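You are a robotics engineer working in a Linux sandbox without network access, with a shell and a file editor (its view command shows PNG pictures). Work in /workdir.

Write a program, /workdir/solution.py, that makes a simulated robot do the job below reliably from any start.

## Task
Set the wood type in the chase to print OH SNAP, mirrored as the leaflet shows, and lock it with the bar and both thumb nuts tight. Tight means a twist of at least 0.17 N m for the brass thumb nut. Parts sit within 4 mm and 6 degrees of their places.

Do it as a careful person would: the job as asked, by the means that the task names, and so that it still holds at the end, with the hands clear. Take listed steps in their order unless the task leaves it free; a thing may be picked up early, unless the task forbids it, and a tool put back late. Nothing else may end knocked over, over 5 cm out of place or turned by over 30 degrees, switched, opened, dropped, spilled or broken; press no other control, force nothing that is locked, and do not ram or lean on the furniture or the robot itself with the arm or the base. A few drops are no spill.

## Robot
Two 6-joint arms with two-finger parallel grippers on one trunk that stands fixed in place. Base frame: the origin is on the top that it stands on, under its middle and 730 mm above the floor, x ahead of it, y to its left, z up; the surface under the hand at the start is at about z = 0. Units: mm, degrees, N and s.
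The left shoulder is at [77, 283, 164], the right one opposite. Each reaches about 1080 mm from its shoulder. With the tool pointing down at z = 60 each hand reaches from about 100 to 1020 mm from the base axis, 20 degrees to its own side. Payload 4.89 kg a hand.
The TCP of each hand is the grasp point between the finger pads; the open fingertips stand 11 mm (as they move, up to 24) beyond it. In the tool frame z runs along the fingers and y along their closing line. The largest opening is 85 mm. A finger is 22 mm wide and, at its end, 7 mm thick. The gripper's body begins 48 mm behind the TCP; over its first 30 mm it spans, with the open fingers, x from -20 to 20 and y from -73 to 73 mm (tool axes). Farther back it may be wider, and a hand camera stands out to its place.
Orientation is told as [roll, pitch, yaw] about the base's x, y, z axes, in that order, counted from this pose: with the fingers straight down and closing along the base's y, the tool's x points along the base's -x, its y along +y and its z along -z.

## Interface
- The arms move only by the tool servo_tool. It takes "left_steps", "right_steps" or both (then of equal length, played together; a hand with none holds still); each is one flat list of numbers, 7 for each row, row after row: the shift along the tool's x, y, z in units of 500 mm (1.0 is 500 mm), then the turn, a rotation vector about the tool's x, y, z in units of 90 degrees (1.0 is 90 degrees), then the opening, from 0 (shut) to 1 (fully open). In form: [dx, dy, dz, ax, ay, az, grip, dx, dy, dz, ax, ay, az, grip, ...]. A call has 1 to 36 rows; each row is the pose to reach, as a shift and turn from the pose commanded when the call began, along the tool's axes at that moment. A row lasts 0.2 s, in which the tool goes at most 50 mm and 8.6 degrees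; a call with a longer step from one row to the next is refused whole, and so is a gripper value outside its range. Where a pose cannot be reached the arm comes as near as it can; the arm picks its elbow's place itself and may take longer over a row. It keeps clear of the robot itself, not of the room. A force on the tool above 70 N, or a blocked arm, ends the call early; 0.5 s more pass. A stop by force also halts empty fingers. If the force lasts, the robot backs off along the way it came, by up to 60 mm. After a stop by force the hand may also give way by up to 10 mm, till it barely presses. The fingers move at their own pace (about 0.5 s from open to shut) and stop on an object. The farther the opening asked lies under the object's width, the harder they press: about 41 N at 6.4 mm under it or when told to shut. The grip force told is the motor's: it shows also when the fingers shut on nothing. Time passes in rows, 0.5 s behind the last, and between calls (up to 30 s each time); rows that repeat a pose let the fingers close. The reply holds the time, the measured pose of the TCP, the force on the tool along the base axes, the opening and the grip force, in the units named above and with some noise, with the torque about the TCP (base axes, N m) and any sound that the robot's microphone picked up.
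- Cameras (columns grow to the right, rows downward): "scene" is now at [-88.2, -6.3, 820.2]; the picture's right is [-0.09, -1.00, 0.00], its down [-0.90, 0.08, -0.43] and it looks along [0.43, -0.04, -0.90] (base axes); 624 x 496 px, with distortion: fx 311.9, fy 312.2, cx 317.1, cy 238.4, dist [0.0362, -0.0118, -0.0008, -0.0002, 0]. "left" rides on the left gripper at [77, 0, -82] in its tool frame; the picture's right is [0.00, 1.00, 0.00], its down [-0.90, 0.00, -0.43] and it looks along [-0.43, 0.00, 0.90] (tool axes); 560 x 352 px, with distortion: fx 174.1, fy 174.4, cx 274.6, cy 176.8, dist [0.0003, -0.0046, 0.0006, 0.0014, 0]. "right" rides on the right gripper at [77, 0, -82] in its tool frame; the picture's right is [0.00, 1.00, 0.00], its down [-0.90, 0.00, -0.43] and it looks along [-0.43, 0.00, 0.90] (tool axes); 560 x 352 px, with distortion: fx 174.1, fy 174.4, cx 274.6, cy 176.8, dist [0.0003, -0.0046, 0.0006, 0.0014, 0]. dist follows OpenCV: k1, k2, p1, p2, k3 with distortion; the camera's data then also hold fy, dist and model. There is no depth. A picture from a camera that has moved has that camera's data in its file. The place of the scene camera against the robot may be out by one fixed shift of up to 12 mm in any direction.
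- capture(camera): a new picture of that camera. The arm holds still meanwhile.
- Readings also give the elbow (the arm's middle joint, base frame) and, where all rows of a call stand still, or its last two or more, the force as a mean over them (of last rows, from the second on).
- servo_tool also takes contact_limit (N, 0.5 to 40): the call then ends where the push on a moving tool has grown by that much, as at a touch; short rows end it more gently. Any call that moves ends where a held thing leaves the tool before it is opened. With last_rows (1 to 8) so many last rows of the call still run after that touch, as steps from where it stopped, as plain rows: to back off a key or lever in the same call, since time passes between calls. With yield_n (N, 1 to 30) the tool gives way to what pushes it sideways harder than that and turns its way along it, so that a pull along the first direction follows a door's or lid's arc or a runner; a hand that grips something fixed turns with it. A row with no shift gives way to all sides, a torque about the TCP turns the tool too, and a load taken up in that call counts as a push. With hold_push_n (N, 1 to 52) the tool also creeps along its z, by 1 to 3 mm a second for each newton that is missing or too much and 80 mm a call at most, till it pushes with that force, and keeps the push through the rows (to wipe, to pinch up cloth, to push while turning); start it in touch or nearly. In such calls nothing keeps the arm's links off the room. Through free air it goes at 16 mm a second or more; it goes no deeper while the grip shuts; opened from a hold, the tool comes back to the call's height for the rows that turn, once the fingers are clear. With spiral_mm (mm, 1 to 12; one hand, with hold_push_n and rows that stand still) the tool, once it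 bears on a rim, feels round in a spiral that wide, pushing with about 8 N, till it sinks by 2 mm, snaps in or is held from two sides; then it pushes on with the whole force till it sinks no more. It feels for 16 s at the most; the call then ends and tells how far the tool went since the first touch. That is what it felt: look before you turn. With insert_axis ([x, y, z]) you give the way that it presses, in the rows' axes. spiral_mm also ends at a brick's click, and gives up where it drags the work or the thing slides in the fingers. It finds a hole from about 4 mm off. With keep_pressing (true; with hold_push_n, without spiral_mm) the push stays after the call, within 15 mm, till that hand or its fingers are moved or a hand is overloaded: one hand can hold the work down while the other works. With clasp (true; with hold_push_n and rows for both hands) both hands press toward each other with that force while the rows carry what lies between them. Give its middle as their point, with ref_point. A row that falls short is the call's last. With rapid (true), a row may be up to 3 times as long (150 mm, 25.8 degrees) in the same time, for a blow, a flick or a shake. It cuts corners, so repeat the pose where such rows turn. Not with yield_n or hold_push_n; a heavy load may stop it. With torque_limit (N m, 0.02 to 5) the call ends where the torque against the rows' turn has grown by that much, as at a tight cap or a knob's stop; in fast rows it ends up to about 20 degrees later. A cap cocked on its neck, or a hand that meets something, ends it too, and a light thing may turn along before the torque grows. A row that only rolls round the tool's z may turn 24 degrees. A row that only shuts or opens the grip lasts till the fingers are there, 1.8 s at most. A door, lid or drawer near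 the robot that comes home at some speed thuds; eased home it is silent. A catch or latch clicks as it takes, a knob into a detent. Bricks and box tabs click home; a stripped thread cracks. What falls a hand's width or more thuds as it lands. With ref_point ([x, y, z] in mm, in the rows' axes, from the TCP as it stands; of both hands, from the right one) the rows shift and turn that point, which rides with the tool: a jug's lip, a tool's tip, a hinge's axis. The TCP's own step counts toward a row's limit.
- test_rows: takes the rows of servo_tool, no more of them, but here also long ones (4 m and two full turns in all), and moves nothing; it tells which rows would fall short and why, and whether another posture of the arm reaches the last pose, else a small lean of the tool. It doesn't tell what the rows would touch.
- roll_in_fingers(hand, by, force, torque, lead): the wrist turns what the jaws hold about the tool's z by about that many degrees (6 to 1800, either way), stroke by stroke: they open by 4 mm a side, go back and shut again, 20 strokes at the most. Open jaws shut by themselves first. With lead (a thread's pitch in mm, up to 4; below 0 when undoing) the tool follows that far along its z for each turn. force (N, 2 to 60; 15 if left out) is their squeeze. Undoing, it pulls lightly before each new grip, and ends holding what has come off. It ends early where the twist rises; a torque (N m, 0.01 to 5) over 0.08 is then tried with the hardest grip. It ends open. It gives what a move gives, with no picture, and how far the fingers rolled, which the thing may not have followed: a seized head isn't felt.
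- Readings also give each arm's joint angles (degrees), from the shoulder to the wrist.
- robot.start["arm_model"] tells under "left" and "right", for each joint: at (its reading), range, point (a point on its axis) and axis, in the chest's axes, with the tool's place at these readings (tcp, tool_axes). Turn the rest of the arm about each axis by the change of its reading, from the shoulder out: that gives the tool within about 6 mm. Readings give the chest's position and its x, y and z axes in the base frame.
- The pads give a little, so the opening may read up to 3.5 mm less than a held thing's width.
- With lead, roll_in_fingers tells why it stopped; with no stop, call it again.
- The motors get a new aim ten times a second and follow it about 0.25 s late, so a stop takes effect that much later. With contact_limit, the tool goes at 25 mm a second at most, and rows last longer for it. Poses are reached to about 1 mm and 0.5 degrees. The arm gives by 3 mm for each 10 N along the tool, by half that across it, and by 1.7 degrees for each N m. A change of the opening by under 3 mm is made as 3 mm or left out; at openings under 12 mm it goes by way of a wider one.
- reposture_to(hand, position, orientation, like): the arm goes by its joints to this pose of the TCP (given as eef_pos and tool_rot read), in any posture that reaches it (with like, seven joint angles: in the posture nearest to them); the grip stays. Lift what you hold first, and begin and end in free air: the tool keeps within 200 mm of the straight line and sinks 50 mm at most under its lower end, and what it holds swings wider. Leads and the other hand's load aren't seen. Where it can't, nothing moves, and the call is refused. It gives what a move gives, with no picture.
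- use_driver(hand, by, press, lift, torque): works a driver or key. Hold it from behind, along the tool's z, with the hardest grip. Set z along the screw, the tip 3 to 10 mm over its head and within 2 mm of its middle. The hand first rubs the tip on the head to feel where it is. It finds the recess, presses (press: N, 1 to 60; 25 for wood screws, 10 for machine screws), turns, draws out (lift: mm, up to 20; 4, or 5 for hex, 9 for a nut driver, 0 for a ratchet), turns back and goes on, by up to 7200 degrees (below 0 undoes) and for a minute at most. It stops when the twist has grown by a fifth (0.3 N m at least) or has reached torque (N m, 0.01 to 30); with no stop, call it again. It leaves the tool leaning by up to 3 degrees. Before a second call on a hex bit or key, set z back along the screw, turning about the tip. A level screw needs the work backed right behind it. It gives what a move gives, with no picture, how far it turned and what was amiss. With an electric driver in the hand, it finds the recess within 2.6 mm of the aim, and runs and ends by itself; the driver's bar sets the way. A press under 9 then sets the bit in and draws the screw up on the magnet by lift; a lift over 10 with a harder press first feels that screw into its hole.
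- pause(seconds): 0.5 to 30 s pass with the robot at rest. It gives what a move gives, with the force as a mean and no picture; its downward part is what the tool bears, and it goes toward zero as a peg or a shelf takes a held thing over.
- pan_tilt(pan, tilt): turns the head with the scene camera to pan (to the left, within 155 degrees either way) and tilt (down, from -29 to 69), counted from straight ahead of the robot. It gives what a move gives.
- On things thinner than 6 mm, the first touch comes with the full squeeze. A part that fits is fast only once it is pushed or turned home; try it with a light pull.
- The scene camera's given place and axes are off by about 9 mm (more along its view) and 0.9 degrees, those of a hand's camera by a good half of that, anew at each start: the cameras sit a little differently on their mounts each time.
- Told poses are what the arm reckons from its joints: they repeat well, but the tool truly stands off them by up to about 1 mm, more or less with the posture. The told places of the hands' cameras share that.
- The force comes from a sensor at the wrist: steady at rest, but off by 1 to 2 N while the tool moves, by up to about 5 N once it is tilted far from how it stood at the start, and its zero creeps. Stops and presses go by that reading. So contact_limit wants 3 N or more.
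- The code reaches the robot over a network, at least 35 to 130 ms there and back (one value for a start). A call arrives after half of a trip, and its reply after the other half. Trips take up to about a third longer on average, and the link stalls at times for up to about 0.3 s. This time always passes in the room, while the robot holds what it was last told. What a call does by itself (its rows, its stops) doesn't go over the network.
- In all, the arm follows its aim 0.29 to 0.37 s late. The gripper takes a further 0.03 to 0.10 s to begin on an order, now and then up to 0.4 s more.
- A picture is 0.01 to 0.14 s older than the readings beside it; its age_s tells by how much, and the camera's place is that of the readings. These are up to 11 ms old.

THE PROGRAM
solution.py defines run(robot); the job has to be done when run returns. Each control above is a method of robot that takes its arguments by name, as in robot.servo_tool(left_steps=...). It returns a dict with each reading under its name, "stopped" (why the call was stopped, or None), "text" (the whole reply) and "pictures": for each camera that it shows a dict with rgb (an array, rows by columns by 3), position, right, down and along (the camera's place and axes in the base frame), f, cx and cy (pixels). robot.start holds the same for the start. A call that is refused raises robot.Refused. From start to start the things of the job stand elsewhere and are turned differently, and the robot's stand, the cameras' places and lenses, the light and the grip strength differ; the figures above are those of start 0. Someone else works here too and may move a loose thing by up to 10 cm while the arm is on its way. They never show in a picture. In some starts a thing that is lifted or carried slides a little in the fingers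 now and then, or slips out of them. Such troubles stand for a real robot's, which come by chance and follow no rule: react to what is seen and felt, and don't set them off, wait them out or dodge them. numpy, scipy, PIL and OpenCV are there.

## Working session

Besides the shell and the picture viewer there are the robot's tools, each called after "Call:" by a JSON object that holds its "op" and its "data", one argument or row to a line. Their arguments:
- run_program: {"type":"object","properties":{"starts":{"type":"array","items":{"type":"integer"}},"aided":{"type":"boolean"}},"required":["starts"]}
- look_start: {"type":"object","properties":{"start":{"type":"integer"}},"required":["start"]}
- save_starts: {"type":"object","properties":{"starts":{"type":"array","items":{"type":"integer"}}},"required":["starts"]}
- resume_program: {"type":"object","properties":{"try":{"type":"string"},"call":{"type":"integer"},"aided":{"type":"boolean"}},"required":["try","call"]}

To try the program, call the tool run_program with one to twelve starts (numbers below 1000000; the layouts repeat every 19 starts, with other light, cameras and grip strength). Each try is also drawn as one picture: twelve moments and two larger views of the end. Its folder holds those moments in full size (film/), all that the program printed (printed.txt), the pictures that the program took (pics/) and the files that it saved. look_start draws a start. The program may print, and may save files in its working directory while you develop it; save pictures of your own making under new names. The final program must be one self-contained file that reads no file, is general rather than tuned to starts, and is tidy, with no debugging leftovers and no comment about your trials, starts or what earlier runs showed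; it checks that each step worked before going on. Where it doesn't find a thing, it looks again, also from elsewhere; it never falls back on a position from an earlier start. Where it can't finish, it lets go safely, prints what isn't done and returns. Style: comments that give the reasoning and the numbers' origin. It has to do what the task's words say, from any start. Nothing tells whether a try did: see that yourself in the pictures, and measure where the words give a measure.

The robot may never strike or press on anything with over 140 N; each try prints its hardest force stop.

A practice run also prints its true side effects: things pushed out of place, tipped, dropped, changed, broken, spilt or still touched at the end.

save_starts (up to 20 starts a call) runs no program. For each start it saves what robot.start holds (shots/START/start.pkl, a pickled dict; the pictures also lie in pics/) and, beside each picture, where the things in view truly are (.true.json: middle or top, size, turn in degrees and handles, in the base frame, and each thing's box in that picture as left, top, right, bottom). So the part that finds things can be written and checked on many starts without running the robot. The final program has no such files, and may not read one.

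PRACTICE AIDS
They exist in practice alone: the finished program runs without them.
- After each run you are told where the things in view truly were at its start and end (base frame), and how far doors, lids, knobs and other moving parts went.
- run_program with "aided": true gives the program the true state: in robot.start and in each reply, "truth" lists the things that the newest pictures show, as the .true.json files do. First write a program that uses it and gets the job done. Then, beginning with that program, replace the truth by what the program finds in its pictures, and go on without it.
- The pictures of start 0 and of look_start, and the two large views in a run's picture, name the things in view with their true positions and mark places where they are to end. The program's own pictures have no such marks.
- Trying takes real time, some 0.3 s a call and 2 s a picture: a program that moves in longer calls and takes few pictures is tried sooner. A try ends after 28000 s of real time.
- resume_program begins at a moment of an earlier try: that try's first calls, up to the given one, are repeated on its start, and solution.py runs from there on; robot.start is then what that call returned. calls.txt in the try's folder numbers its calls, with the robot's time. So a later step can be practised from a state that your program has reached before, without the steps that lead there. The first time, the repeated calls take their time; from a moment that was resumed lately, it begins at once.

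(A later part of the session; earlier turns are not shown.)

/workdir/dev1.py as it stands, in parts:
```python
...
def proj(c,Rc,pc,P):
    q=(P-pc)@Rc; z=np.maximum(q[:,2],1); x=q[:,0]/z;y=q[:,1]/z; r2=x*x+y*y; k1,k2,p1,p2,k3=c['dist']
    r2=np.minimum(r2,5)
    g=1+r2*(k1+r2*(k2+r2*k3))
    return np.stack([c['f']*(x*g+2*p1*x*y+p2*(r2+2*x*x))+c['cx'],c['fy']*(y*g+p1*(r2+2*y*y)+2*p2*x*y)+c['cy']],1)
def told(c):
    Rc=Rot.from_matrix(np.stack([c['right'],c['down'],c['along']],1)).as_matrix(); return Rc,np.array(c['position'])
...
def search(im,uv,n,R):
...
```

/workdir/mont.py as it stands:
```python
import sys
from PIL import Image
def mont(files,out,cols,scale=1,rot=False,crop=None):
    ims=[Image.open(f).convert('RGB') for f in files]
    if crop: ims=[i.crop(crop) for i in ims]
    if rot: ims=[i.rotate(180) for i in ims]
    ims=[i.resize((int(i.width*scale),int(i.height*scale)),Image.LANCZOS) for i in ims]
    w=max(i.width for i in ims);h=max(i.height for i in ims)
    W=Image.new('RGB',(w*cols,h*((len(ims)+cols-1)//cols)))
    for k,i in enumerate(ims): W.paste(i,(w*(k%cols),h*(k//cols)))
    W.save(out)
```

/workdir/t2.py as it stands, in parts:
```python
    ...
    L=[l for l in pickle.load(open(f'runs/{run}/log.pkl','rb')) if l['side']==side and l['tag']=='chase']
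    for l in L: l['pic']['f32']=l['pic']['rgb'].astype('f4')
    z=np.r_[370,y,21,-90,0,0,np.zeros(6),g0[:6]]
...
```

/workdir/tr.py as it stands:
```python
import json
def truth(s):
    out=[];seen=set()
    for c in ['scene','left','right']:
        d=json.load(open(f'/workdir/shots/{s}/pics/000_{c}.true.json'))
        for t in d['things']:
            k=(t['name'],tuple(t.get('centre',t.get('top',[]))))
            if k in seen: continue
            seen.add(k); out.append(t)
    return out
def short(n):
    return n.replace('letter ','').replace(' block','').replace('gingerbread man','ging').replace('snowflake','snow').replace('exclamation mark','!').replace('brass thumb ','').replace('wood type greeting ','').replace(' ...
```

Call:
{"op": "run_program", "data": {
  "starts": [0]
}}

```text
start 0: the program ran to its end; ended at 78 s after 74 calls; force stops 0; side effects: none; picture: runs/005_start0/film.png
truly, at the start (base frame, mm): gingerbread man block middle [256.0, -369.0, 23.0], turned -141.0 degrees; letter o block middle [377.0, 221.0, 23.0], turned 159.0 degrees; letter h block middle [381.0, -437.0, 17.0], turned 167.0 degrees; snowflake block middle [242.0, 378.0, 17.0], turned -90.0 degrees; letter s block middle [475.0, -33.0, 23.0], turned -118.0 degrees; letter n block middle [204.0, 240.0, 23.0], turned -110.0 degrees; letter a block middle [366.0, 334.0, 23.0], turned -123.0 degrees; letter p block middle [193.0, -121.0, 23.0], turned -158.0 degrees; exclamation mark block middle [441.0, 161.0, 23.0], turned -122.0 degrees; line spacer middle [457.0, 288.0, 17.0], turned 111.0 degrees; locking bar middle [186.0, 14.0, 16.0], turned 68.0 degrees; brass thumb nut middle [337.0, -225.0, 16.0], turned 18.0 degrees; brass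 thumb nut middle [308.0, -434.0, 5.0], turned 111.0 degrees; wood type greeting leaflet middle [610.0, -30.0, 133.0], turned -90.0 degrees; printing chase middle [370.0, -30.0, 27.0], turned -90.0 degrees; letter e block middle [345.0, -280.0, 23.0], turned -83.0 degrees
truly, at the end (base frame, mm): letter o block middle [377.0, 221.0, 23.0], turned 159.0 degrees; letter s block middle [475.0, -33.0, 23.0], turned -118.0 degrees; letter n block middle [204.0, 240.0, 23.0], turned -110.0 degrees; letter a block middle [366.0, 334.0, 23.0], turned -123.0 degrees; letter p block middle [193.0, -121.0, 23.0], turned -158.0 degrees; exclamation mark block middle [441.0, 161.0, 23.0], turned -122.0 degrees; line spacer middle [457.0, 288.0, 17.0], turned 111.0 degrees; locking bar middle [186.0, 14.0, 16.0], turned 68.0 degrees; brass thumb nut middle [337.0, -225.0, 16.0], turned 18.0 degrees; letter e block middle [345.0, -280.0, 23.0], turned -83.0 degrees; blue project board middle [345.0, -30.0, 6.0], turned -90.0 degrees; printing chase middle [370.0, -30.0, 27.0], turned -90.0 degrees; wood type greeting leaflet middle [610.0, -30.0, 133.0], turned -90.0 degrees; box leaflet middle [519.0, 880.0, 133.0], turned -90.0 degrees; letter t block middle [260.0, 215.0, 23.0], turned -96.0 degrees; white tray middle [230.0, -630.0, 14.0], turned -90.0 degrees
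 0.1 ]
backx [ 0.1 -0.2  0.3] [ 0.1 -0.1  0.1] cam [ 0.23 -1.15  0.16] [-0.03 -0.19  0.1 ]
STOP stopped in row 26 (right hand): the force on the tool changed by as much as was asked; the commanded pose now lies on the row's line, as far along as the tool got
clock: 48.8
left_eef_pos: [419.9, 559.6, 299.8]
left_tool_rot: [0.0, 0.0, 0.0]
left_force: [0.2, -0.4, 0.1]
left_torque: [0.07, 0.02, 0.01]
left_finger_gap: 85.3
left_grip_force: 0.1
left_joint angles: [-41.5, -17.7, 0.0, 111.6, 94.0, 90.0, -41.6]
left_elbow: [-31.8, 329.0, 569.0]
right_eef_pos: [280.3, -189.6, 22.1]
right_tool_rot: [-0.1, 0.0, 90.0]
right_force: [0.6, -0.5, 0.2]
right_torque: [0.08, 0.06, 0.02]
right_finger_gap: 85.3
right_grip_force: 0.0
right_joint angles: [21.4, -4.3, 0.0, 150.0, 145.8, 90.0, -68.5]
right_elbow: [28.1, -425.0, 587.9]
right joints allow a turn about the tool's z of: [240.0, -100.0]
chest position: [0.0, -0.1, 163.8]
chest axes: [[1.0, 0.0, 0.0], [0.0, 1.0, 0.0], [0.0, 0.0, 1.0]]
head pan, tilt: [-5.0, 64.4]
stopped in row 26 (right hand): the force on the tool changed by as much as was asked; the commanded pose now lies on the row's line, as far along as the tool got [280.3, -189.6, 22.1] [0.6, -0.5, 0.2] 85.3
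  hold [280.3, -189.6, 22.1] [0.7, -0.7, 0.4]
  up [ 280.3 -189.6   22.6] [280.3, -189.6, 22.1] [0.6, -0.7, 0.2]
  up [ 280.3 -189.6   23.1] [280.4, -189.8, 22.9] [0.5, -0.3, 0.2]
  up [ 280.3 -189.6   23.6] [280.4, -189.8, 22.9] [0.4, -0.2, 0.1]
free [-0.1  0.   0.1] [0. 0. 0.] 
STOP stopped in row 16 (right hand): the force on the tool changed by as much as was asked; the commanded pose now lies on the row's line, as far along as the tool got
 [280.1, -190.0, 33.3] [0.6, -0.1, -0.2] 42.5
  hold [280.1, -190.1, 33.3] [0.4, -0.3, -0.4]
  up [ 280.1 -190.    33.8] [280.1, -190.1, 33.3] [0.7, -0.2, -0.2]
  up [ 280.1 -190.    34.3] [280.0, -190.2, 34.2] [0.7, -0.6, -0.4]
  up [ 280.1 -190.    34.8] [280.0, -190.2, 34.2] [0.6, -0.6, -0.6]
free [-0.3 -0.1 -0.1] [0. 0. 0.] 
STOP stopped in row 15 (right hand): the force on the tool changed by as much as was asked; the commanded pose now lies on the row's line, as far along as the tool got
 [280.4, -190.1, 35.0] [0.0, -0.5, -0.2] 21.2
  hold [280.4, -190.1, 35.0] [0.2, -0.3, -0.9]
  up [ 280.4 -190.1   35.5] [280.4, -190.1, 35.0] [-0.1, -0.4, -0.7]
  up [ 280.4 -190.1   36. ] [280.2, -190.0, 36.2] [0.2, -0.4, -1.2]
  up [ 280.4 -190.1   36.5] [280.2, -190.0, 36.2] [0.4, -0.5, -0.8]
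free [-0.7 -0.1  0.1] [0. 0. 0.]
```

```bash
cd /workdir; head -24 runs/005_start0/printed.txt
```

```text
hold [-0.2  0.1  0.2] [ 0.1 -0.1 -0.1] cam [-0.05 -0.83 -0.13] [-0.02 -0.19 -0.13]
pause [-0.2  0.1  0.2] [ 0.1 -0.1 -0.1] cam [-0.05 -0.83 -0.13] [-0.02 -0.19 -0.13]
x+.2 [-0.4  0.1  0.2] [ 0.1 -0.1 -0.1] cam [-0.25 -0.83 -0.13] [-0.02 -0.19 -0.13]
x+.2 [-0.6  0.1  0.2] [ 0.1 -0.1 -0.1] cam [-0.45 -0.83 -0.13] [-0.02 -0.19 -0.13]
x+.2 [ 0.3  0.1 -0.1] [ 0.1 -0.1 -0.1] cam [ 0.19 -1.03 -0.13] [-0.02 -0.17 -0.11]
x+.2 [ 0.1  0.1 -0.1] [ 0.1 -0.1 -0.1] cam [-0.01 -1.03 -0.13] [-0.02 -0.17 -0.11]
x-.2 [ 0.3  0.1 -0.1] [ 0.1 -0.1 -0.1] cam [ 0.19 -1.03 -0.13] [-0.02 -0.17 -0.11]
x-.2 [ 0.5  0.1 -0.1] [ 0.1 -0.1 -0.1] cam [ 0.39 -1.03 -0.13] [-0.02 -0.17 -0.11]
x-.2 [-0.2  0.2  0.1] [ 0.1 -0.1 -0.1] cam [-0.49 -0.74 -0.04] [-0.03 -0.18 -0.12]
yaw.1 [-0.2  0.2  0.1] [ 0.1 -0.1 -0.2] cam [-0.5  -0.84 -0.04] [-0.03 -0.17 -0.21]
yaw.1 [-0.2  0.2  0.1] [ 0.1 -0.1 -0.3] cam [-0.5  -0.84 -0.04] [-0.03 -0.17 -0.31]
yaw.1 [-0.2  0.2  0. ] [ 0.1 -0.1  0.1] cam [-0.35 -0.81 -0.11] [-0.01 -0.19  0.09]
z-3 [-0.2  0.   0. ] [ 0.1 -0.1  0.1] cam [-0.25 -0.84 -0.33] [-0.02 -0.19  0.09]
z-3 [ 0.   0.2 -0.5] [ 0.1 -0.1  0.1] cam [-0.48 -0.96 -0.55] [-0.04 -0.16  0.07]
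z-3 [-0.2  0.2  0.4] [ 0.1 -0.1  0.1] cam [-0.06 -0.82  0.08] [-0.02 -0.17  0.08]
z-3 [-0.1  0.3  0.3] [ 0.1 -0.1  0.1] cam [-0.28 -0.83  0.27] [-0.02 -0.18  0.1 ]
z-10 [-0.2  0.1  0.5] [ 0.1 -0.1  0.1] cam [-0.36 -0.92  0.18] [-0.01 -0.19  0.1 ]
z-10 [0.1 0.5 0.5] [ 0.1 -0.1  0.1] cam [ 0.03 -0.52 -0.02] [-0.01 -0.18  0.09]
z-10 [-0.6  0.  -0.3] [ 0.1 -0.1  0.1] cam [-0.46 -1.26 -0.35] [-0.04 -0.18  0.09]
back [0.2 0.2 0. ] [ 0.1 -0.1  0.1] cam [ 0.19 -0.63  0.07] [-0.02 -0.16  0.1 ]
back [ 0.1  0.3 -0.1] [ 0.1 -0.1  0.1] cam [ 0.19 -0.63  0.07] [-0.02 -0.16  0.1 ]
backx [-0.2 -0.5  0.4] [ 0.1 -0.1  0.1] cam [-0.27 -1.45  0.16] [-0.03 -0.19  0.1 ]
backx [ 0.1 -0.2  0.3] [ 0.1 -0.1  0.1] cam [ 0.23 -1.15  0.16] [-0.03 -0.19  0.1 ]
STOP stopped in row 26 (right hand): the force on the tool changed by as much as was asked; the commanded pose now lies on the row's line, as far along as the tool got
```

```bash
mkdir -p /workdir/src; cd /workdir
cat > src/a_head.py <<'E'
"""Set OH SNAP! in the printing chase as the leaflet shows, and lock it up."""
import itertools

import cv2
import numpy as np
from scipy.spatial.transform import Rotation

# Units: mm, degrees, N.  A pose is a 4x4 matrix in the base frame.

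X, Y, Z = np.eye(3)


class Trouble(Exception):
    """A step that cannot be done."""


def pose(shift=(0, 0, 0), turn=(0, 0, 0)):
    """Pose from a shift and a rotation vector."""
    T = np.eye(4)
    T[:3, :3] = cv2.Rodrigues(np.radians(np.array(turn, float)))[0]
    T[:3, 3] = shift
    return T


def frame(x, y, z, origin):
    return np.vstack([np.column_stack([x, y, z, origin]), [0, 0, 0, 1]])


def inv(T):
    return frame(*T[:3, :3], -T[:3, 3] @ T[:3, :3])


def apply(T, points):
    """Points (n, 3) carried by one pose or by a stack of poses."""
    return points @ np.swapaxes(T[..., :3, :3], -1, -2) + T[..., None, :3, 3]


def turn_of(T):
    return Rotation.from_matrix(T[..., :3, :3]).as_rotvec(degrees=True)


def shifted(T, by):
    return pose(by) @ T


def norm(v):
    return np.linalg.norm(v, axis=-1)


def unit(v):
    return v / np.maximum(norm(v), 1e-9)[..., None]


def angle(a, b):
    return np.degrees(np.arccos(np.clip(unit(a) @ unit(b), -1, 1)))


def wrap(degrees):
    return (degrees + 180) % 360 - 180


def grid(*axes):
    return np.stack(np.meshgrid(*axes, indexing='ij'), -1).reshape(-1, len(axes))


def corners(low, high):
    return grid(*zip(low, high)).astype(float)


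E
cat > src/b_robot.py <<'E'
# ------------------------------------------------------------ the robot's shape

SIDES = {'left': 1, 'right': -1}
DOWN = pose(turn=180 * Y)                 # the tool at roll = pitch = yaw = 0
CAMERA = pose((77, 0, -82), (0, 0, 90)) @ pose(turn=-25.5 * X)   # nominal mount
FULL_GAP = 85.0
# Link lengths and joint ranges as arm_model gives them, the ranges 5 degrees in.
BASE, UPPER, FORE, ASIDE, WRIST, TOOL = (60, 420, 164), 425, 392, 134, 100, 242
LOWEST = np.array([-165, -90, 12, -61, 15, -170])
HIGHEST = np.array([165, 107, 159, 268, 165, 170])
# Capsules round base, shoulder, upper arm, elbow, forearm, three wrist links,
# knuckles, two fingers and camera; then the foot and pole of the head's mast.
RADII = np.array([62, 60, 50, 55, 38, 40, 40, 40, 20, 10, 10, 22])
MAST = np.array([[[0, 0, 0], [0, 0, 25]], [[-70, 0, 70], [45, 0, 60]], [[-70, 0, 70], [-70, 0, 900]]], float)
MAST_RADII = np.array([45, 22, 25])


def tool_pose(position, yaw=0.0, lean=(0, 0, 0)):
    """Fingers down, turned by yaw, then leant by a rotation vector in the tool's axes."""
    return pose(position, yaw * Z) @ DOWN @ pose(turn=lean)


def fingertip(gap):
    """Reach of the fingertips beyond the TCP: 11 mm when open, 24 mm near shut,
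    because each finger swings on a 57.5 mm link."""
    return np.sqrt(57.5 ** 2 - (gap / 2 - 5.7) ** 2) - 33


def hand_hulls(gap):
    """The hand as convex pieces in tool axes (sizes from pictures of one hand
    taken by the other)."""
    g, t = gap / 2, fingertip(gap)
    finger = [corners((-11, g, t - 8), (11, g + 7, t)),
              corners((-11, g, t - 41), (11, g + 12, t - 8)),
              np.vstack([corners((-14, g + 2, t - 56), (14, g + 34, t - 46)),
                         corners((-14, g + 2, t - 41), (14, g + 14, t - 41))]),
              np.vstack([corners((-18, g + 2, t - 56), (18, g + 34, t - 56)),
                         corners((-20, 5, -85), (20, 72, -75))])]
    return finger + [piece * [1, -1, 1] for piece in finger] + [
        corners((-20, -35, -100), (20, 35, -50)),       # palm
        corners((-55, -38, -130), (38, 38, -82)),       # body
        corners((60, -22, -122), (101, 22, -82))]       # camera


def hand_points(gap):
    """Corners of the hand's pieces, with points between them."""
    points = []
    for piece in hand_hulls(gap):
        points.append(np.unique(np.round((piece[:, None] + piece[None]).reshape(-1, 3) / 2, 1), axis=0))
    return np.vstack(points)


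def posture(side, poses):
    """Joint angles (nan out of reach) and capsule ends for a stack of tool poses,
    with the elbow up and the wrist as at the start."""
    s = SIDES[side]
    base = np.array(BASE) * [1, s, 1.0]
    x, y, z, p = (poses[:, :3, k] for k in range(4))
    wrist = p - TOOL * z
    w = wrist - base
    with np.errstate(invalid='ignore'):
        heading = np.arctan2(w[:, 1], w[:, 0]) + s * np.arcsin(ASIDE / norm(w[:, :2]))
        out = np.outer(np.cos(heading), X) + np.outer(np.sin(heading), Y)
        inward = s * np.cross(out, Z)
        link = unit(np.cross(z, -s * inward))
        v = w - WRIST * link
        far, up = (v * out).sum(1), v[:, 2]
        bend = np.arccos((far ** 2 + up ** 2 - UPPER ** 2 - FORE ** 2) / (2 * UPPER * FORE))
    lift = np.arctan2(far, up) - np.arctan2(FORE * np.sin(bend), UPPER + FORE * np.cos(bend))
    joints = np.degrees(np.stack([
        -s * heading, lift, bend, lift + bend - np.arctan2(-link[:, 2], (link * out).sum(1)),
        np.arccos((z * inward).sum(1)), -s * np.arctan2((y * link).sum(1), -(x * link).sum(1))], 1))
    elbow = base + UPPER * (np.sin(lift)[:, None] * out + np.outer(np.cos(lift), Z))
    knuckle = wrist - WRIST * link - ASIDE * inward
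    b = base + 0 * p
    arm = [(b - 150 * Z, b + 20 * Z), (b + 38 * inward, b + 158 * inward),
           (b + 138 * inward, elbow + 138 * inward), (elbow + 27 * inward, elbow + 147 * inward),
           (elbow + 7 * inward, knuckle + 7 * inward), (knuckle - 13 * inward, knuckle + 127 * inward),
           (wrist - WRIST * link, wrist), (wrist - 20 * z, p - 110 * z)]
    hand = apply(poses, np.array([[0, -55, -60], [0, 55, -60], [0, 50, -30], [0, 48, 5], [0, -50, -30],
                                  [0, -48, 5], [40, 0, -115], [82, 0, -100.0]]))
    return joints, np.concatenate([np.transpose(arm, (2, 0, 1, 3)), hand.reshape(-1, 4, 2, 3)], 1)


def capsule_gaps(ends, radii, others, other_radii):
    """For each of a stack of capsule sets, the least gap to another set."""
    a, u = ends[:, :, None, 0], ends[:, :, None, 1] - ends[:, :, None, 0]
    b, v = others[..., None, :, 0, :], others[..., None, :, 1, :] - others[..., None, :, 0, :]
    near = b + v / 2
    for _ in range(4):                     # project to and fro between the two axes
        mine = a + u * np.clip(((near - a) * u).sum(-1) / (u * u).sum(-1), 0, 1)[..., None]
        near = b + v * np.clip(((mine - b) * v).sum(-1) / (v * v).sum(-1), 0, 1)[..., None]
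    return (norm(mine - near) - radii[:, None] - other_radii).min((1, 2))


def robot_gaps(side, poses, other_arm):
    """Room between an arm and the rest of the robot at each pose; -1 out of reach."""
    joints, ends = posture(side, poses)
    gaps = np.minimum.reduce([
        capsule_gaps(ends[:, 1:], RADII[1:], other_arm, RADII),
        capsule_gaps(ends[:, 2:], RADII[2:], MAST, MAST_RADII) + 10,   # the mast needs less room
        capsule_gaps(ends[:, 5:], RADII[5:], ends[:, :3], RADII[:3])])
    return np.where(((joints > LOWEST) & (joints < HIGHEST)).all(1), gaps, -1), joints, ends


def box_gaps(points, boxes):
    """Signed distance from points (..., 3) to the nearest of some boxes (pose, half size)."""
    gaps = np.full(points.shape[:-1], 1e3)
    flat = points.reshape(-1, 3)
    low, high = flat.min(0), flat.max(0)
    for T, half in boxes:
        reach = np.abs(T[:3, :3]) @ half + 60
        if ((T[:3, 3] + reach > low) & (T[:3, 3] - reach < high)).all():
            q = np.abs((points - T[:3, 3]) @ T[:3, :3]) - half
            gaps = np.minimum(gaps, norm(np.maximum(q, 0)) + np.minimum(q.max(-1), 0))
    return gaps


def lean_and_yaw(side, T):
    """Split a tool pose into a lean (base axes) and a yaw.  The yaw is counted
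    round from the arm's heading, so that blending it never passes the wrist's stop."""
    lean = unit(np.cross(-Z, T[:3, 2])) * angle(-Z, T[:3, 2])
    yaw = turn_of(pose(turn=-lean) @ T @ DOWN)[2]
    joints = posture(side, T[None])[0][0]
    guess = np.nan_to_num(SIDES[side] * (joints[5] - joints[0]))
    return lean, guess + wrap(yaw - guess)


def blend(side, start, stops, step=40.0):
    """Poses from start through the stops, at most step mm and 7.5 degrees apart."""
    poses = []
    for end in stops:
        (lean0, yaw0), (lean1, yaw1) = lean_and_yaw(side, start), lean_and_yaw(side, end)
        way = end[:3, 3] - start[:3, 3]
        n = int(max(norm(way) / step, (abs(yaw1 - yaw0) + norm(lean1 - lean0)) / 7.5)) + 1
        for t in np.arange(1, n + 1) / n:
            poses.append(pose(start[:3, 3] + t * way, lean0 + t * (lean1 - lean0))
                         @ pose(turn=(yaw0 + t * (yaw1 - yaw0)) * Z) @ DOWN)
        start = end
    return np.array(poses)


E
cat > t7.py <<'E'
exec(open('src/a_head.py').read()+open('src/b_robot.py').read())
import pickle,re
np.set_printoptions(suppress=True,precision=2,linewidth=200)
L=pickle.load(open('runs/003_start0/log.pkl','rb'))
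for l in L[2::16]:
    T=frame(*l['cmd'][1].T,l['cmd'][0]);print(posture(l['side'],T[None])[0],l['read'][l['side']+'_joint angles'],lean_and_yaw(l['side'],T),l['read'][l['side']+'_tool_rot'])
    c=l['pic'];print(turn_of(inv(T@CAMERA)@frame(c['right'],c['down'],c['along'],c['position'])))
L=pickle.load(open('runs/004_start0/log.pkl','rb'))
bad=[];ok=[]
for p0,R0_,d,w,t,lp,lR in L:
    o=posture('left',frame(*lR.T,lp)[None])[1][0];T0=frame(*R0_.T,p0)
    P=np.array([T0@pose(d*i/24,w*i/24) for i in range(1,25)]);g=robot_gaps('right',P,o)[0]
    m=re.search(r'\(row (\d+)',t)
    if m: bad.append((round(g[int(m[1])-1]),P[int(m[1])-1][:3,3].round().tolist(),t.split('meet the')[-1][:10]))
    else: ok.append(g.min())
print(sorted(bad)[::-1][:14]);print(np.histogram([b[0] for b in bad],[-100,0,10,15,20,25,30,35,40,200])[0],np.histogram(ok,[-100,0,10,15,20,25,30,35,40,200])[0]);print(len(hand_points(40)))
E
python3 t7.py
```

```text
[[ 29.08  19.02 104.25 105.63  80.43  27.59]] [29.1, 19.0, 0.0, 104.2, 105.6, 80.4, 27.5] (array([ 0., 20., -0.]), np.float64(-1.4210854715202004e-14)) [0.1, 19.9, 0.1]
[-0.12 -0.02 -0.06]
[[ 37.95   6.78 116.31 123.09  90.   -52.05]] [37.9, 6.7, 0.0, 116.3, 123.1, 90.0, -52.0] (array([ 0., -0.,  0.]), np.float64(89.99999999999997)) [0.0, 0.0, 89.9]
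[ 0.15 -0.15  0.1 ]
[[ 39.52  19.39 109.84 129.23  90.    39.52]] [39.5, 19.3, 0.0, 109.9, 129.2, 90.0, 39.5] (array([ 0., -0.,  0.]), np.float64(0.0)) [0.0, 0.0, 0.0]
[-0.03 -0.17 -0.01]
[[ 42.52  21.25 107.08 128.33  90.    -2.48]] [42.5, 21.2, 0.0, 107.1, 128.3, 89.8, -2.6] (array([-0.,  0.,  0.]), np.float64(-45.00000000000002)) [-0.2, 0.0, -45.1]
[-0.16 -0.25  0.02]
[(58, [256.0, 417.0, 40.0], " robot's b"), (44, [67.0, -56.0, 65.0], " robot's b"), (44, [53.0, 83.0, 63.0], " robot's b"), (43, [80.0, -59.0, 59.0], " robot's b"), (41, [240.0, 450.0, 60.0], " robot's b"), (41, [56.0, 61.0, 118.0], " robot's b"), (39, [82.0, 26.0, 70.0], " robot's b"), (38, [200.0, 437.0, 40.0], " robot's b"), (37, [242.0, 388.0, 37.0], " robot's b"), (36, [67.0, 188.0, 53.0], " robot's b"), (33, [30.0, 89.0, 108.0], " robot's b"), (32, [233.0, 353.0, 121.0], ' other arm'), (32, [86.0, 9.0, 82.0], " robot's b"), (31, [243.0, -341.0, 163.0], " robot's b")]
[106  78  42  43  20  14   8   4   6] [  3   3   3  10   9  21  16  12 373]
445
```

```bash
cd /workdir; export OMP_NUM_THREADS=1; sed -e "s/for l in L: l\['pic'\]\['f32'\]=/for l in L:\n        Rt=rpy2R(l['read'][side+'_tool_rot']);Rc=Rt@Rot.from_euler('xyz',[-25.5,0,90],degrees=True).as_matrix();l['pic'].update(right=Rc[:,0],down=Rc[:,1],along=Rc[:,2],position=l['read'][side+'_eef_pos']+Rt@[77,0,-82])\n        l['pic']['f32']=/; s/ba.pkl/ba2.pkl/" t2.py > t2b.py; python3 t2b.py 2>/dev/null | grep -v corr
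```

```text
003_start0 right [370.23  -29.894  20.927 -89.961  -0.078   0.02 ] [ 0.79   4.331 -6.277  0.525  0.277 -0.304] [ 58.958  71.101  50.993  62.412 -37.184  12.228] 0.2647885094139987
 per-view std [0.222 0.198 0.334 0.073 0.047 0.056 0.    0.    0.    0.324 0.285 0.251] 0.16784402220716627
003_start0 left [369.969 -30.19   20.815 -89.816   0.043   0.007] [ 2.648 -0.913  2.215 -0.195  0.382 -0.285] [ 58.888  71.202  50.727  62.497 -37.208  11.853] 0.26611240277533765
 per-view std [0.185 0.336 0.258 0.086 0.045 0.037 0.    0.    0.    0.292 0.291 0.271] 0.1817244559879439
003_start22 right [370.003 -80.124  21.144 -89.896  -0.024  -0.047] [-0.129  4.894 -1.789 -0.168  0.619  0.18 ] [ 58.894  71.126  50.902  62.392 -37.06   11.882] 0.28018635212480963
 per-view std [0.974 0.584 0.381 0.148 0.347 0.093 0.    0.    0.    0.304 0.26  0.272] 0.183103018088679
003_start22 left [370.709 -80.421  20.902 -89.837  -0.103  -0.07 ] [-1.092  0.855  3.017  0.59   0.535  0.044] [ 58.99   71.088  50.94   62.306 -37.262  11.985] 0.25326931954977183
 per-view std [0.574 0.557 0.387 0.15  0.214 0.059 0.    0.    0.    0.278 0.246 0.269] 0.16668759849789322
```

```bash
cd /workdir; df -h . | tail -1
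python3 - <<'E'
s=open('src/b_robot.py').read()
s=s.replace("[[-70, 0, 70], [45, 0, 60]], [[-70, 0, 70], [-70, 0, 900]]","[[-55, 0, 70], [50, 0, 60]], [[-55, 0, 70], [-55, 0, 900]]").replace("[45, 22, 25]","[45, 25, 30]")
open('src/b_robot.py','w').write(s)
E
cat > src/c_hand.py <<'E'
class Hand:
    """One arm: plays poses as rows and keeps the pose commanded (aim) and read (told)."""

    def __init__(self, robot, side):
        self.robot, self.side = robot, side
        self.read(robot.start)
        self.aim = self.told
        self.opening = min(self.gap, FULL_GAP)
        self.mount = np.eye(4)             # how the camera really sits on its mount

    def read(self, reply):
        self.told = pose(reply[self.side + '_eef_pos'])
        self.told[:3, :3] = Rotation.from_euler(
            'xyz', reply[self.side + '_tool_rot'], degrees=True).as_matrix() @ DOWN[:3, :3]
        self.gap = reply[self.side + '_finger_gap']
        self.force = np.array(reply[self.side + '_force'])
        self.torque = np.array(reply[self.side + '_torque'])

    def rows(self, poses):
        steps = inv(self.aim) @ np.array(poses)
        rows = np.column_stack([steps[:, :3, 3] / 500, turn_of(steps) / 90,
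                                np.full(len(steps), self.opening / FULL_GAP)])
        return {self.side + '_steps': rows.ravel().tolist()}

    def can_play(self, poses):
        """Ask the robot itself whether it would follow these poses."""
        sample = np.unique(np.linspace(0, len(poses) - 1, 36).astype(int))
        try:
            return 'fall short' not in self.robot.test_rows(**self.rows(poses[sample]))['text']
        except self.robot.Refused:
            return True

    def play(self, poses, opening=None, **options):
        """Run the poses; returns why the motion was stopped, or None."""
        if opening is not None:
            self.opening = float(np.clip(opening, 0, FULL_GAP))
        poses = list(poses)
        while poses:
            part, poses = poses[:36], poses[36:]
            if len(poses) == 1:            # a turn over half a circle has no rotation vector
                pass
            turned = np.cumsum([norm(turn_of(inv(a) @ b)) for a, b in zip([self.aim] + part, part)])
            keep = int(np.searchsorted(turned, 170))
            part, poses = part[:keep], part[keep:] + poses
            reply = self.robot.servo_tool(**self.rows(part), **options)
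            self.read(reply)
            self.aim = part[-1]
            if reply['stopped'] or norm(self.told[:3, 3] - self.aim[:3, 3]) > 4:
                self.aim = self.told
                return reply['stopped'] or 'fell short'
        return None

    def move(self, *stops, step=40.0, **options):
        """Straight through the stops; the last row is repeated so that the arm settles."""
        poses = list(blend(self.side, self.aim, stops, step))
        return self.play(poses + poses[-1:], **options)

    def grip(self, opening):
        self.play([self.aim] * 4, opening)

    def arm(self):
        return posture(self.side, self.told[None])[1][0]

    def parked(self, heading):
        """Folded up high and turned outward by heading, out of the other arm's way."""
        s = SIDES[self.side]
        return pose(np.array(BASE) * [1, s, 0], s * heading * Z) @ tool_pose((380, -s * ASIDE, 380))


E
cat > dev_rec.py <<'E'
import pickle as _pk, time as _time
class Recorder:
    def __init__(s,robot):
        s._r=robot; s.Refused=robot.Refused; s.start=robot.start; s.log=[('start',{},s._strip(robot.start))]; s.truth=robot.start.get('truth'); s.n=0
    def _strip(s,r):
        r=dict(r); r['pictures']={k:{a:b for a,b in v.items() if a!='rgb'} for k,v in r.get('pictures',{}).items()}; return r
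    def __getattr__(s,name):
        f=getattr(s._r,name)
        def g(**kw):
            try: r=f(**kw)
            except s.Refused as e:
                s.log.append((name,kw,{'refused':str(e)})); raise
            s.n+=1; s.log.append((name,kw,s._strip(r)))
            if 'truth' in r: s.truth=r['truth']
            return r
        return g
    def tag(s,*a): s.log.append(('tag',a,{}))
    def save(s): _pk.dump(s.log,open('log.pkl','wb'))
E
cat > dev_collect.py <<'E'
def collect(robot):
    H={s:Hand(robot,s) for s in SIDES}
    tr={}
    def upd():
        t=robot.truth
        if isinstance(t,dict): t=sum((v if isinstance(v,list) else [] for v in t.values()),[])
        for x in t:
            if 'tilt' in x: tr[x['name'],tuple(np.round(np.array(x['centre'])/30))]=x
    upd()
    for h in H.values():
        p=h.aim[:3,3];h.move(shifted(h.aim,(-20,0,max(0,350-p[2]))),h.parked(40))
    robot.capture(camera='scene');upd()
    c=np.array([x for k,x in tr.items() if 'chase' in k[0]][0]['centre'])*[1,1,0]
    leaf=np.array([x for k,x in tr.items() if 'greeting' in k[0]][0]['centre'])
    room=[(pose((leaf[0]-97,leaf[1],0),(0,20,0))@pose((60,0,140)),np.array([60,215,145])),(pose((0,0,0)),np.array([2000,2000,45]))]
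    def go(h,goal):
        o=H['left' if h.side=='right' else 'right'].arm()
        hub=tool_pose((340,c[1]+SIDES[h.side]*100,220),0)
        for via in ([],[hub]):
            P=blend(h.side,h.aim,via+[goal]);g,j,e=robot_gaps(h.side,P,o)
            if g.min()>25 and (len(j)<2 or abs(np.diff(j,axis=0)).max()<30) and box_gaps(apply(P,hand_points(h.opening)),room).min()>10 and (g.min()>70 or h.can_play(P)):
                st=h.play(list(P)+[P[-1]])
                if st: print('STOP',st)
                return True
        return False
    def shot(h,*tag):
        robot.tag(*tag);robot.capture(camera=h.side);upd()
    done=set()
    for side,h in H.items():
        s=SIDES[side]
        for yaw,lean,back in ((0,0,25),(0,22,0),(-s*90,0,25),(-s*90,-20,45),(s*90,0,25),(s*90,20,0),(s*170,0,15)):
            T=tool_pose(c+[-10,0,20],-yaw,(0,lean,0))@pose((-back,0,-80))
            if go(h,T): shot(h,'cal')
            else: print('no cal',side,yaw,lean)
        for x,y,yaw in ((50,110,90),(50,250,90),(50,390,90),(-70,330,180),(-90,300,-90),(-90,160,-90),(-90,20,-90),(-130,70,-175),(-110,110,130)):
            for k in range(6):
                p=c+[x+15*k,s*y,170+8*k]
                if go(h,tool_pose(p,s*yaw)): shot(h,'survey');break
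            else: print('no survey',side,x,y,yaw)
        for k,x in list(tr.items()):
            p=np.array(x['centre'])
            if k in done or not any(w in k[0] for w in('block','nut','spacer','bar')) or abs(p[1]-c[1])>450: continue
            odd=x['tilt']>0 or p[2]<15
            if not odd and (int(p[0])+int(p[1]))%3: continue
            if side=='left' and p[1]<c[1]: continue
            n=0
            for yaw in (0,90,180,-90):
                for lean in (0,-20,-40):
                    T=tool_pose(p,yaw+20*s,(0,lean,0))@pose((-40,0,-70))
                    if robot_gaps(side,T[None],H['left' if s<0 else 'right'].arm())[0][0]>25 and go(h,T): shot(h,'close',x);n+=1;break
            if n>1: done.add(k)
        go(h,h.parked(40))
    robot.tag('truth',list(tr.values()))
def run(robot):
    r=Recorder(robot)
    try: collect(r)
    finally: r.save()
E
cat src/a_head.py src/b_robot.py src/c_hand.py dev_rec.py dev_collect.py > solution.py
```

```text
/dev/vda        252G  1.6G   80G   2% /
```

Call:
{"op": "run_program", "data": {
  "starts": [2],
  "aided": true
}}

```text
start 2: the program ran to its end; ended at 241 s after 134 calls; force stops 0; side effects: none; picture: runs/006_start2/film.png
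truly, at the start (base frame, mm): gingerbread man block middle [191.0, -101.0, 23.0], turned 113.0 degrees; letter o block middle [485.0, 347.0, 23.0], turned 69.0 degrees; letter h block middle [404.0, -398.0, 13.0], turned 115.0 degrees; snowflake block middle [167.0, 284.0, 17.0], turned 92.0 degrees; letter s block middle [476.0, -84.0, 23.0], turned 156.0 degrees; letter a block middle [327.0, 257.0, 23.0], turned 105.0 degrees; letter p block middle [157.0, -292.0, 12.0], turned 12.0 degrees; exclamation mark block middle [476.0, -14.0, 23.0], turned -148.0 degrees; line spacer middle [412.0, 406.0, 17.0], turned -78.0 degrees; locking bar middle [163.0, 58.0, 6.0], turned -87.0 degrees; brass thumb nut middle [467.0, -204.0, 16.0], turned -36.0 degrees; brass thumb nut middle [320.0, -361.0, 16.0], turned -6.0 degrees; wood type greeting leaflet middle [610.0, 20.0, 133.0], turned -90.0 degrees; letter t block middle [260.0, 265.0, 23.0], turned -96.0 degrees; printing chase middle [370.0, 20.0, 27.0], turned -90.0 degrees; letter e block middle [345.0, -230.0, 23.0], turned -83.0 degrees
truly, at the end (base frame, mm): gingerbread man block middle [191.0, -101.0, 23.0], turned 113.0 degrees; letter o block middle [485.0, 347.0, 23.0], turned 69.0 degrees; letter h block middle [404.0, -398.0, 13.0], turned 115.0 degrees; snowflake block middle [167.0, 284.0, 17.0], turned 92.0 degrees; letter s block middle [476.0, -84.0, 23.0], turned 156.0 degrees; letter n block middle [197.0, 375.0, 23.0], turned -38.0 degrees; letter a block middle [327.0, 257.0, 23.0], turned 105.0 degrees; letter p block middle [157.0, -292.0, 12.0], turned 12.0 degrees; exclamation mark block middle [476.0, -14.0, 23.0], turned -148.0 degrees; line spacer middle [412.0, 406.0, 17.0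], turned -78.0 degrees; locking bar middle [163.0, 58.0, 6.0], turned -87.0 degrees; brass thumb nut middle [467.0, -204.0, 16.0], turned -36.0 degrees; brass thumb nut middle [320.0, -361.0, 16.0], turned -6.0 degrees; white tray middle [230.0, -580.0, 14.0], turned -90.0 degrees
no survey right -70 330 180
```

```bash
cd /workdir; cat > dl.py <<'E'
import pickle,glob,numpy as np
from PIL import Image
def load(run):
    """captures of a run: dicts with side, read (last readings), pic (with rgb), tag, call"""
    L=pickle.load(open(f'/workdir/runs/{run}/log.pkl','rb'))
    files=[f for f in sorted(glob.glob(f'/workdir/runs/{run}/pics/*.png'),key=lambda f:int(f.split('/')[-1].split('_')[0])) if '/000_' not in f]
    out=[];last=L[0][2];tag=();k=0;truth=None;call=0
    for name,kw,r in L[1:]:
        if name=='tag':
            tag=kw
            if kw[0]=='truth': truth=kw[1]
            continue
        call+=1
        if 'left_eef_pos' in r: last=r
        for cam,p in r.get('pictures',{}).items():
            p=dict(p);assert cam in files[k],(cam,files[k]);p['rgb']=np.array(Image.open(files[k]).convert('RGB'));k+=1
            out.append(dict(side=cam,read=last,pic=p,tag=tag,call=call,file=files[k-1]));tag=()
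    return out,truth
def sheet(ims,out,cols,scale=1):
    import cv2
    ims=[cv2.resize(i,None,fx=scale,fy=scale,interpolation=cv2.INTER_AREA if scale<1 else cv2.INTER_CUBIC) if scale!=1 else i for i in ims]
    h=max(i.shape[0] for i in ims);w=max(i.shape[1] for i in ims);W=np.zeros((h*((len(ims)+cols-1)//cols),w*cols,3),'u1')
    for k,i in enumerate(ims):
        if i.ndim==2: i=np.dstack([i]*3)
        W[h*(k//cols):h*(k//cols)+i.shape[0],w*(k%cols):w*(k%cols)+i.shape[1]]=i
    Image.fromarray(W).save(out)
E
python3 -c "
from dl import *
C,T=load('006_start2');print(len(C),[ (c['side'][0],c['tag'][:1]) for c in C][:20])
sheet([c['pic']['rgb'] for c in C if c['tag'][:1]==('survey',)][:16],'v/a.png',4,0.85)
"
```

```text
52 [('s', ()), ('l', ('cal',)), ('l', ('cal',)), ('l', ('cal',)), ('l', ('cal',)), ('l', ('cal',)), ('l', ('cal',)), ('l', ('cal',)), ('l', ('survey',)), ('l', ('survey',)), ('l', ('survey',)), ('l', ('survey',)), ('l', ('survey',)), ('l', ('survey',)), ('l', ('survey',)), ('l', ('survey',)), ('l', ('survey',)), ('l', ('close',)), ('l', ('close',)), ('l', ('close',))]
```

View /workdir/v/a.png

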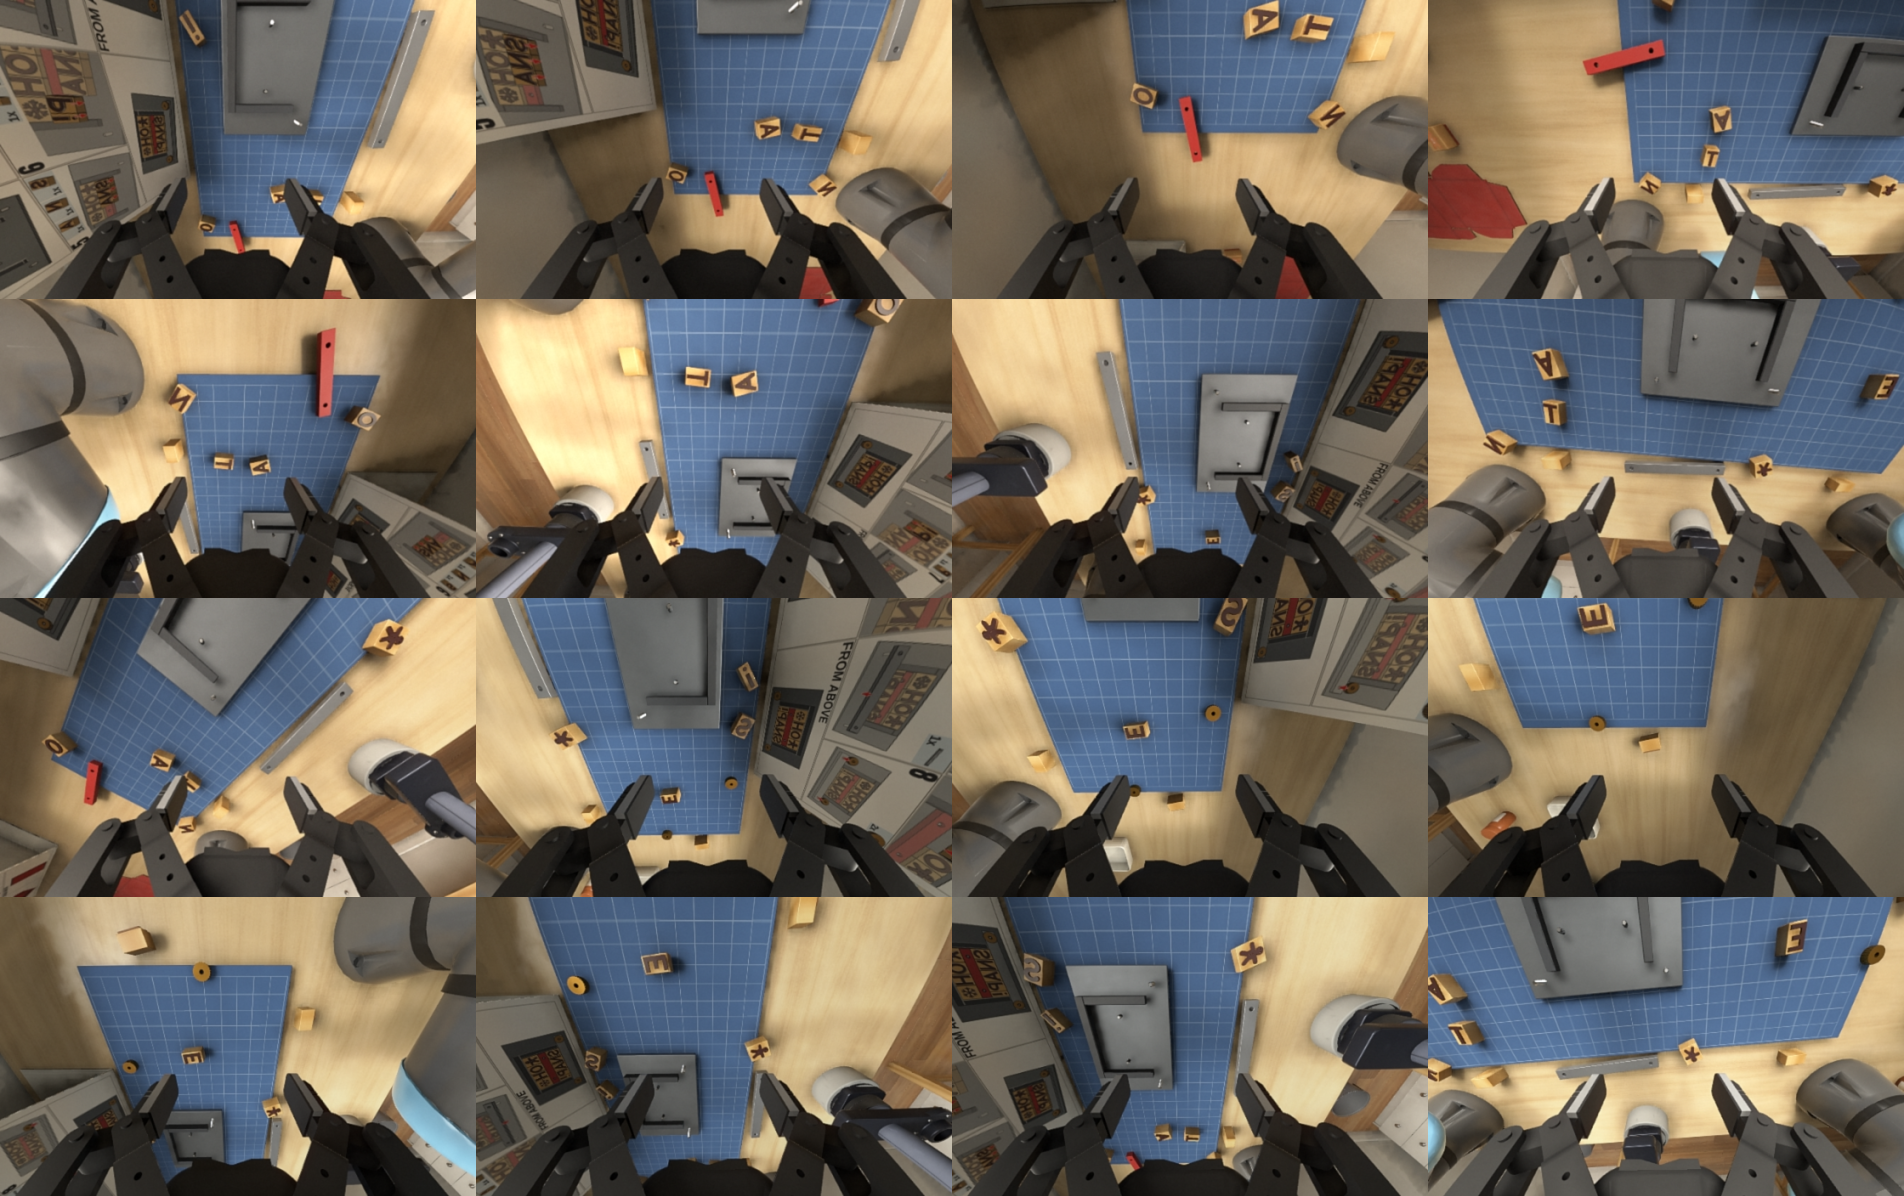

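```bash
cd /workdir; cat > t8.py <<'E'
exec(open('src/a_head.py').read()+open('src/b_robot.py').read())
from dl import *
from dev1 import proj,told
import sys
ims=[]
for run in sys.argv[1:]:
  C,T=load(run)
  for c in C:
    if c['tag'][:1]==('close',):
        u,v=proj(c['pic'],*told(c['pic']),np.array([c['tag'][1]['centre']]))[0].astype(int)
        im=np.pad(c['pic']['rgb'],((60,60),(60,60),(0,0)))[v:v+120,u:u+120];ims.append(im)
sheet(ims,'v/a.png',8,2)
E
python3 t8.py 006_start2
```

```text
(no output)
```

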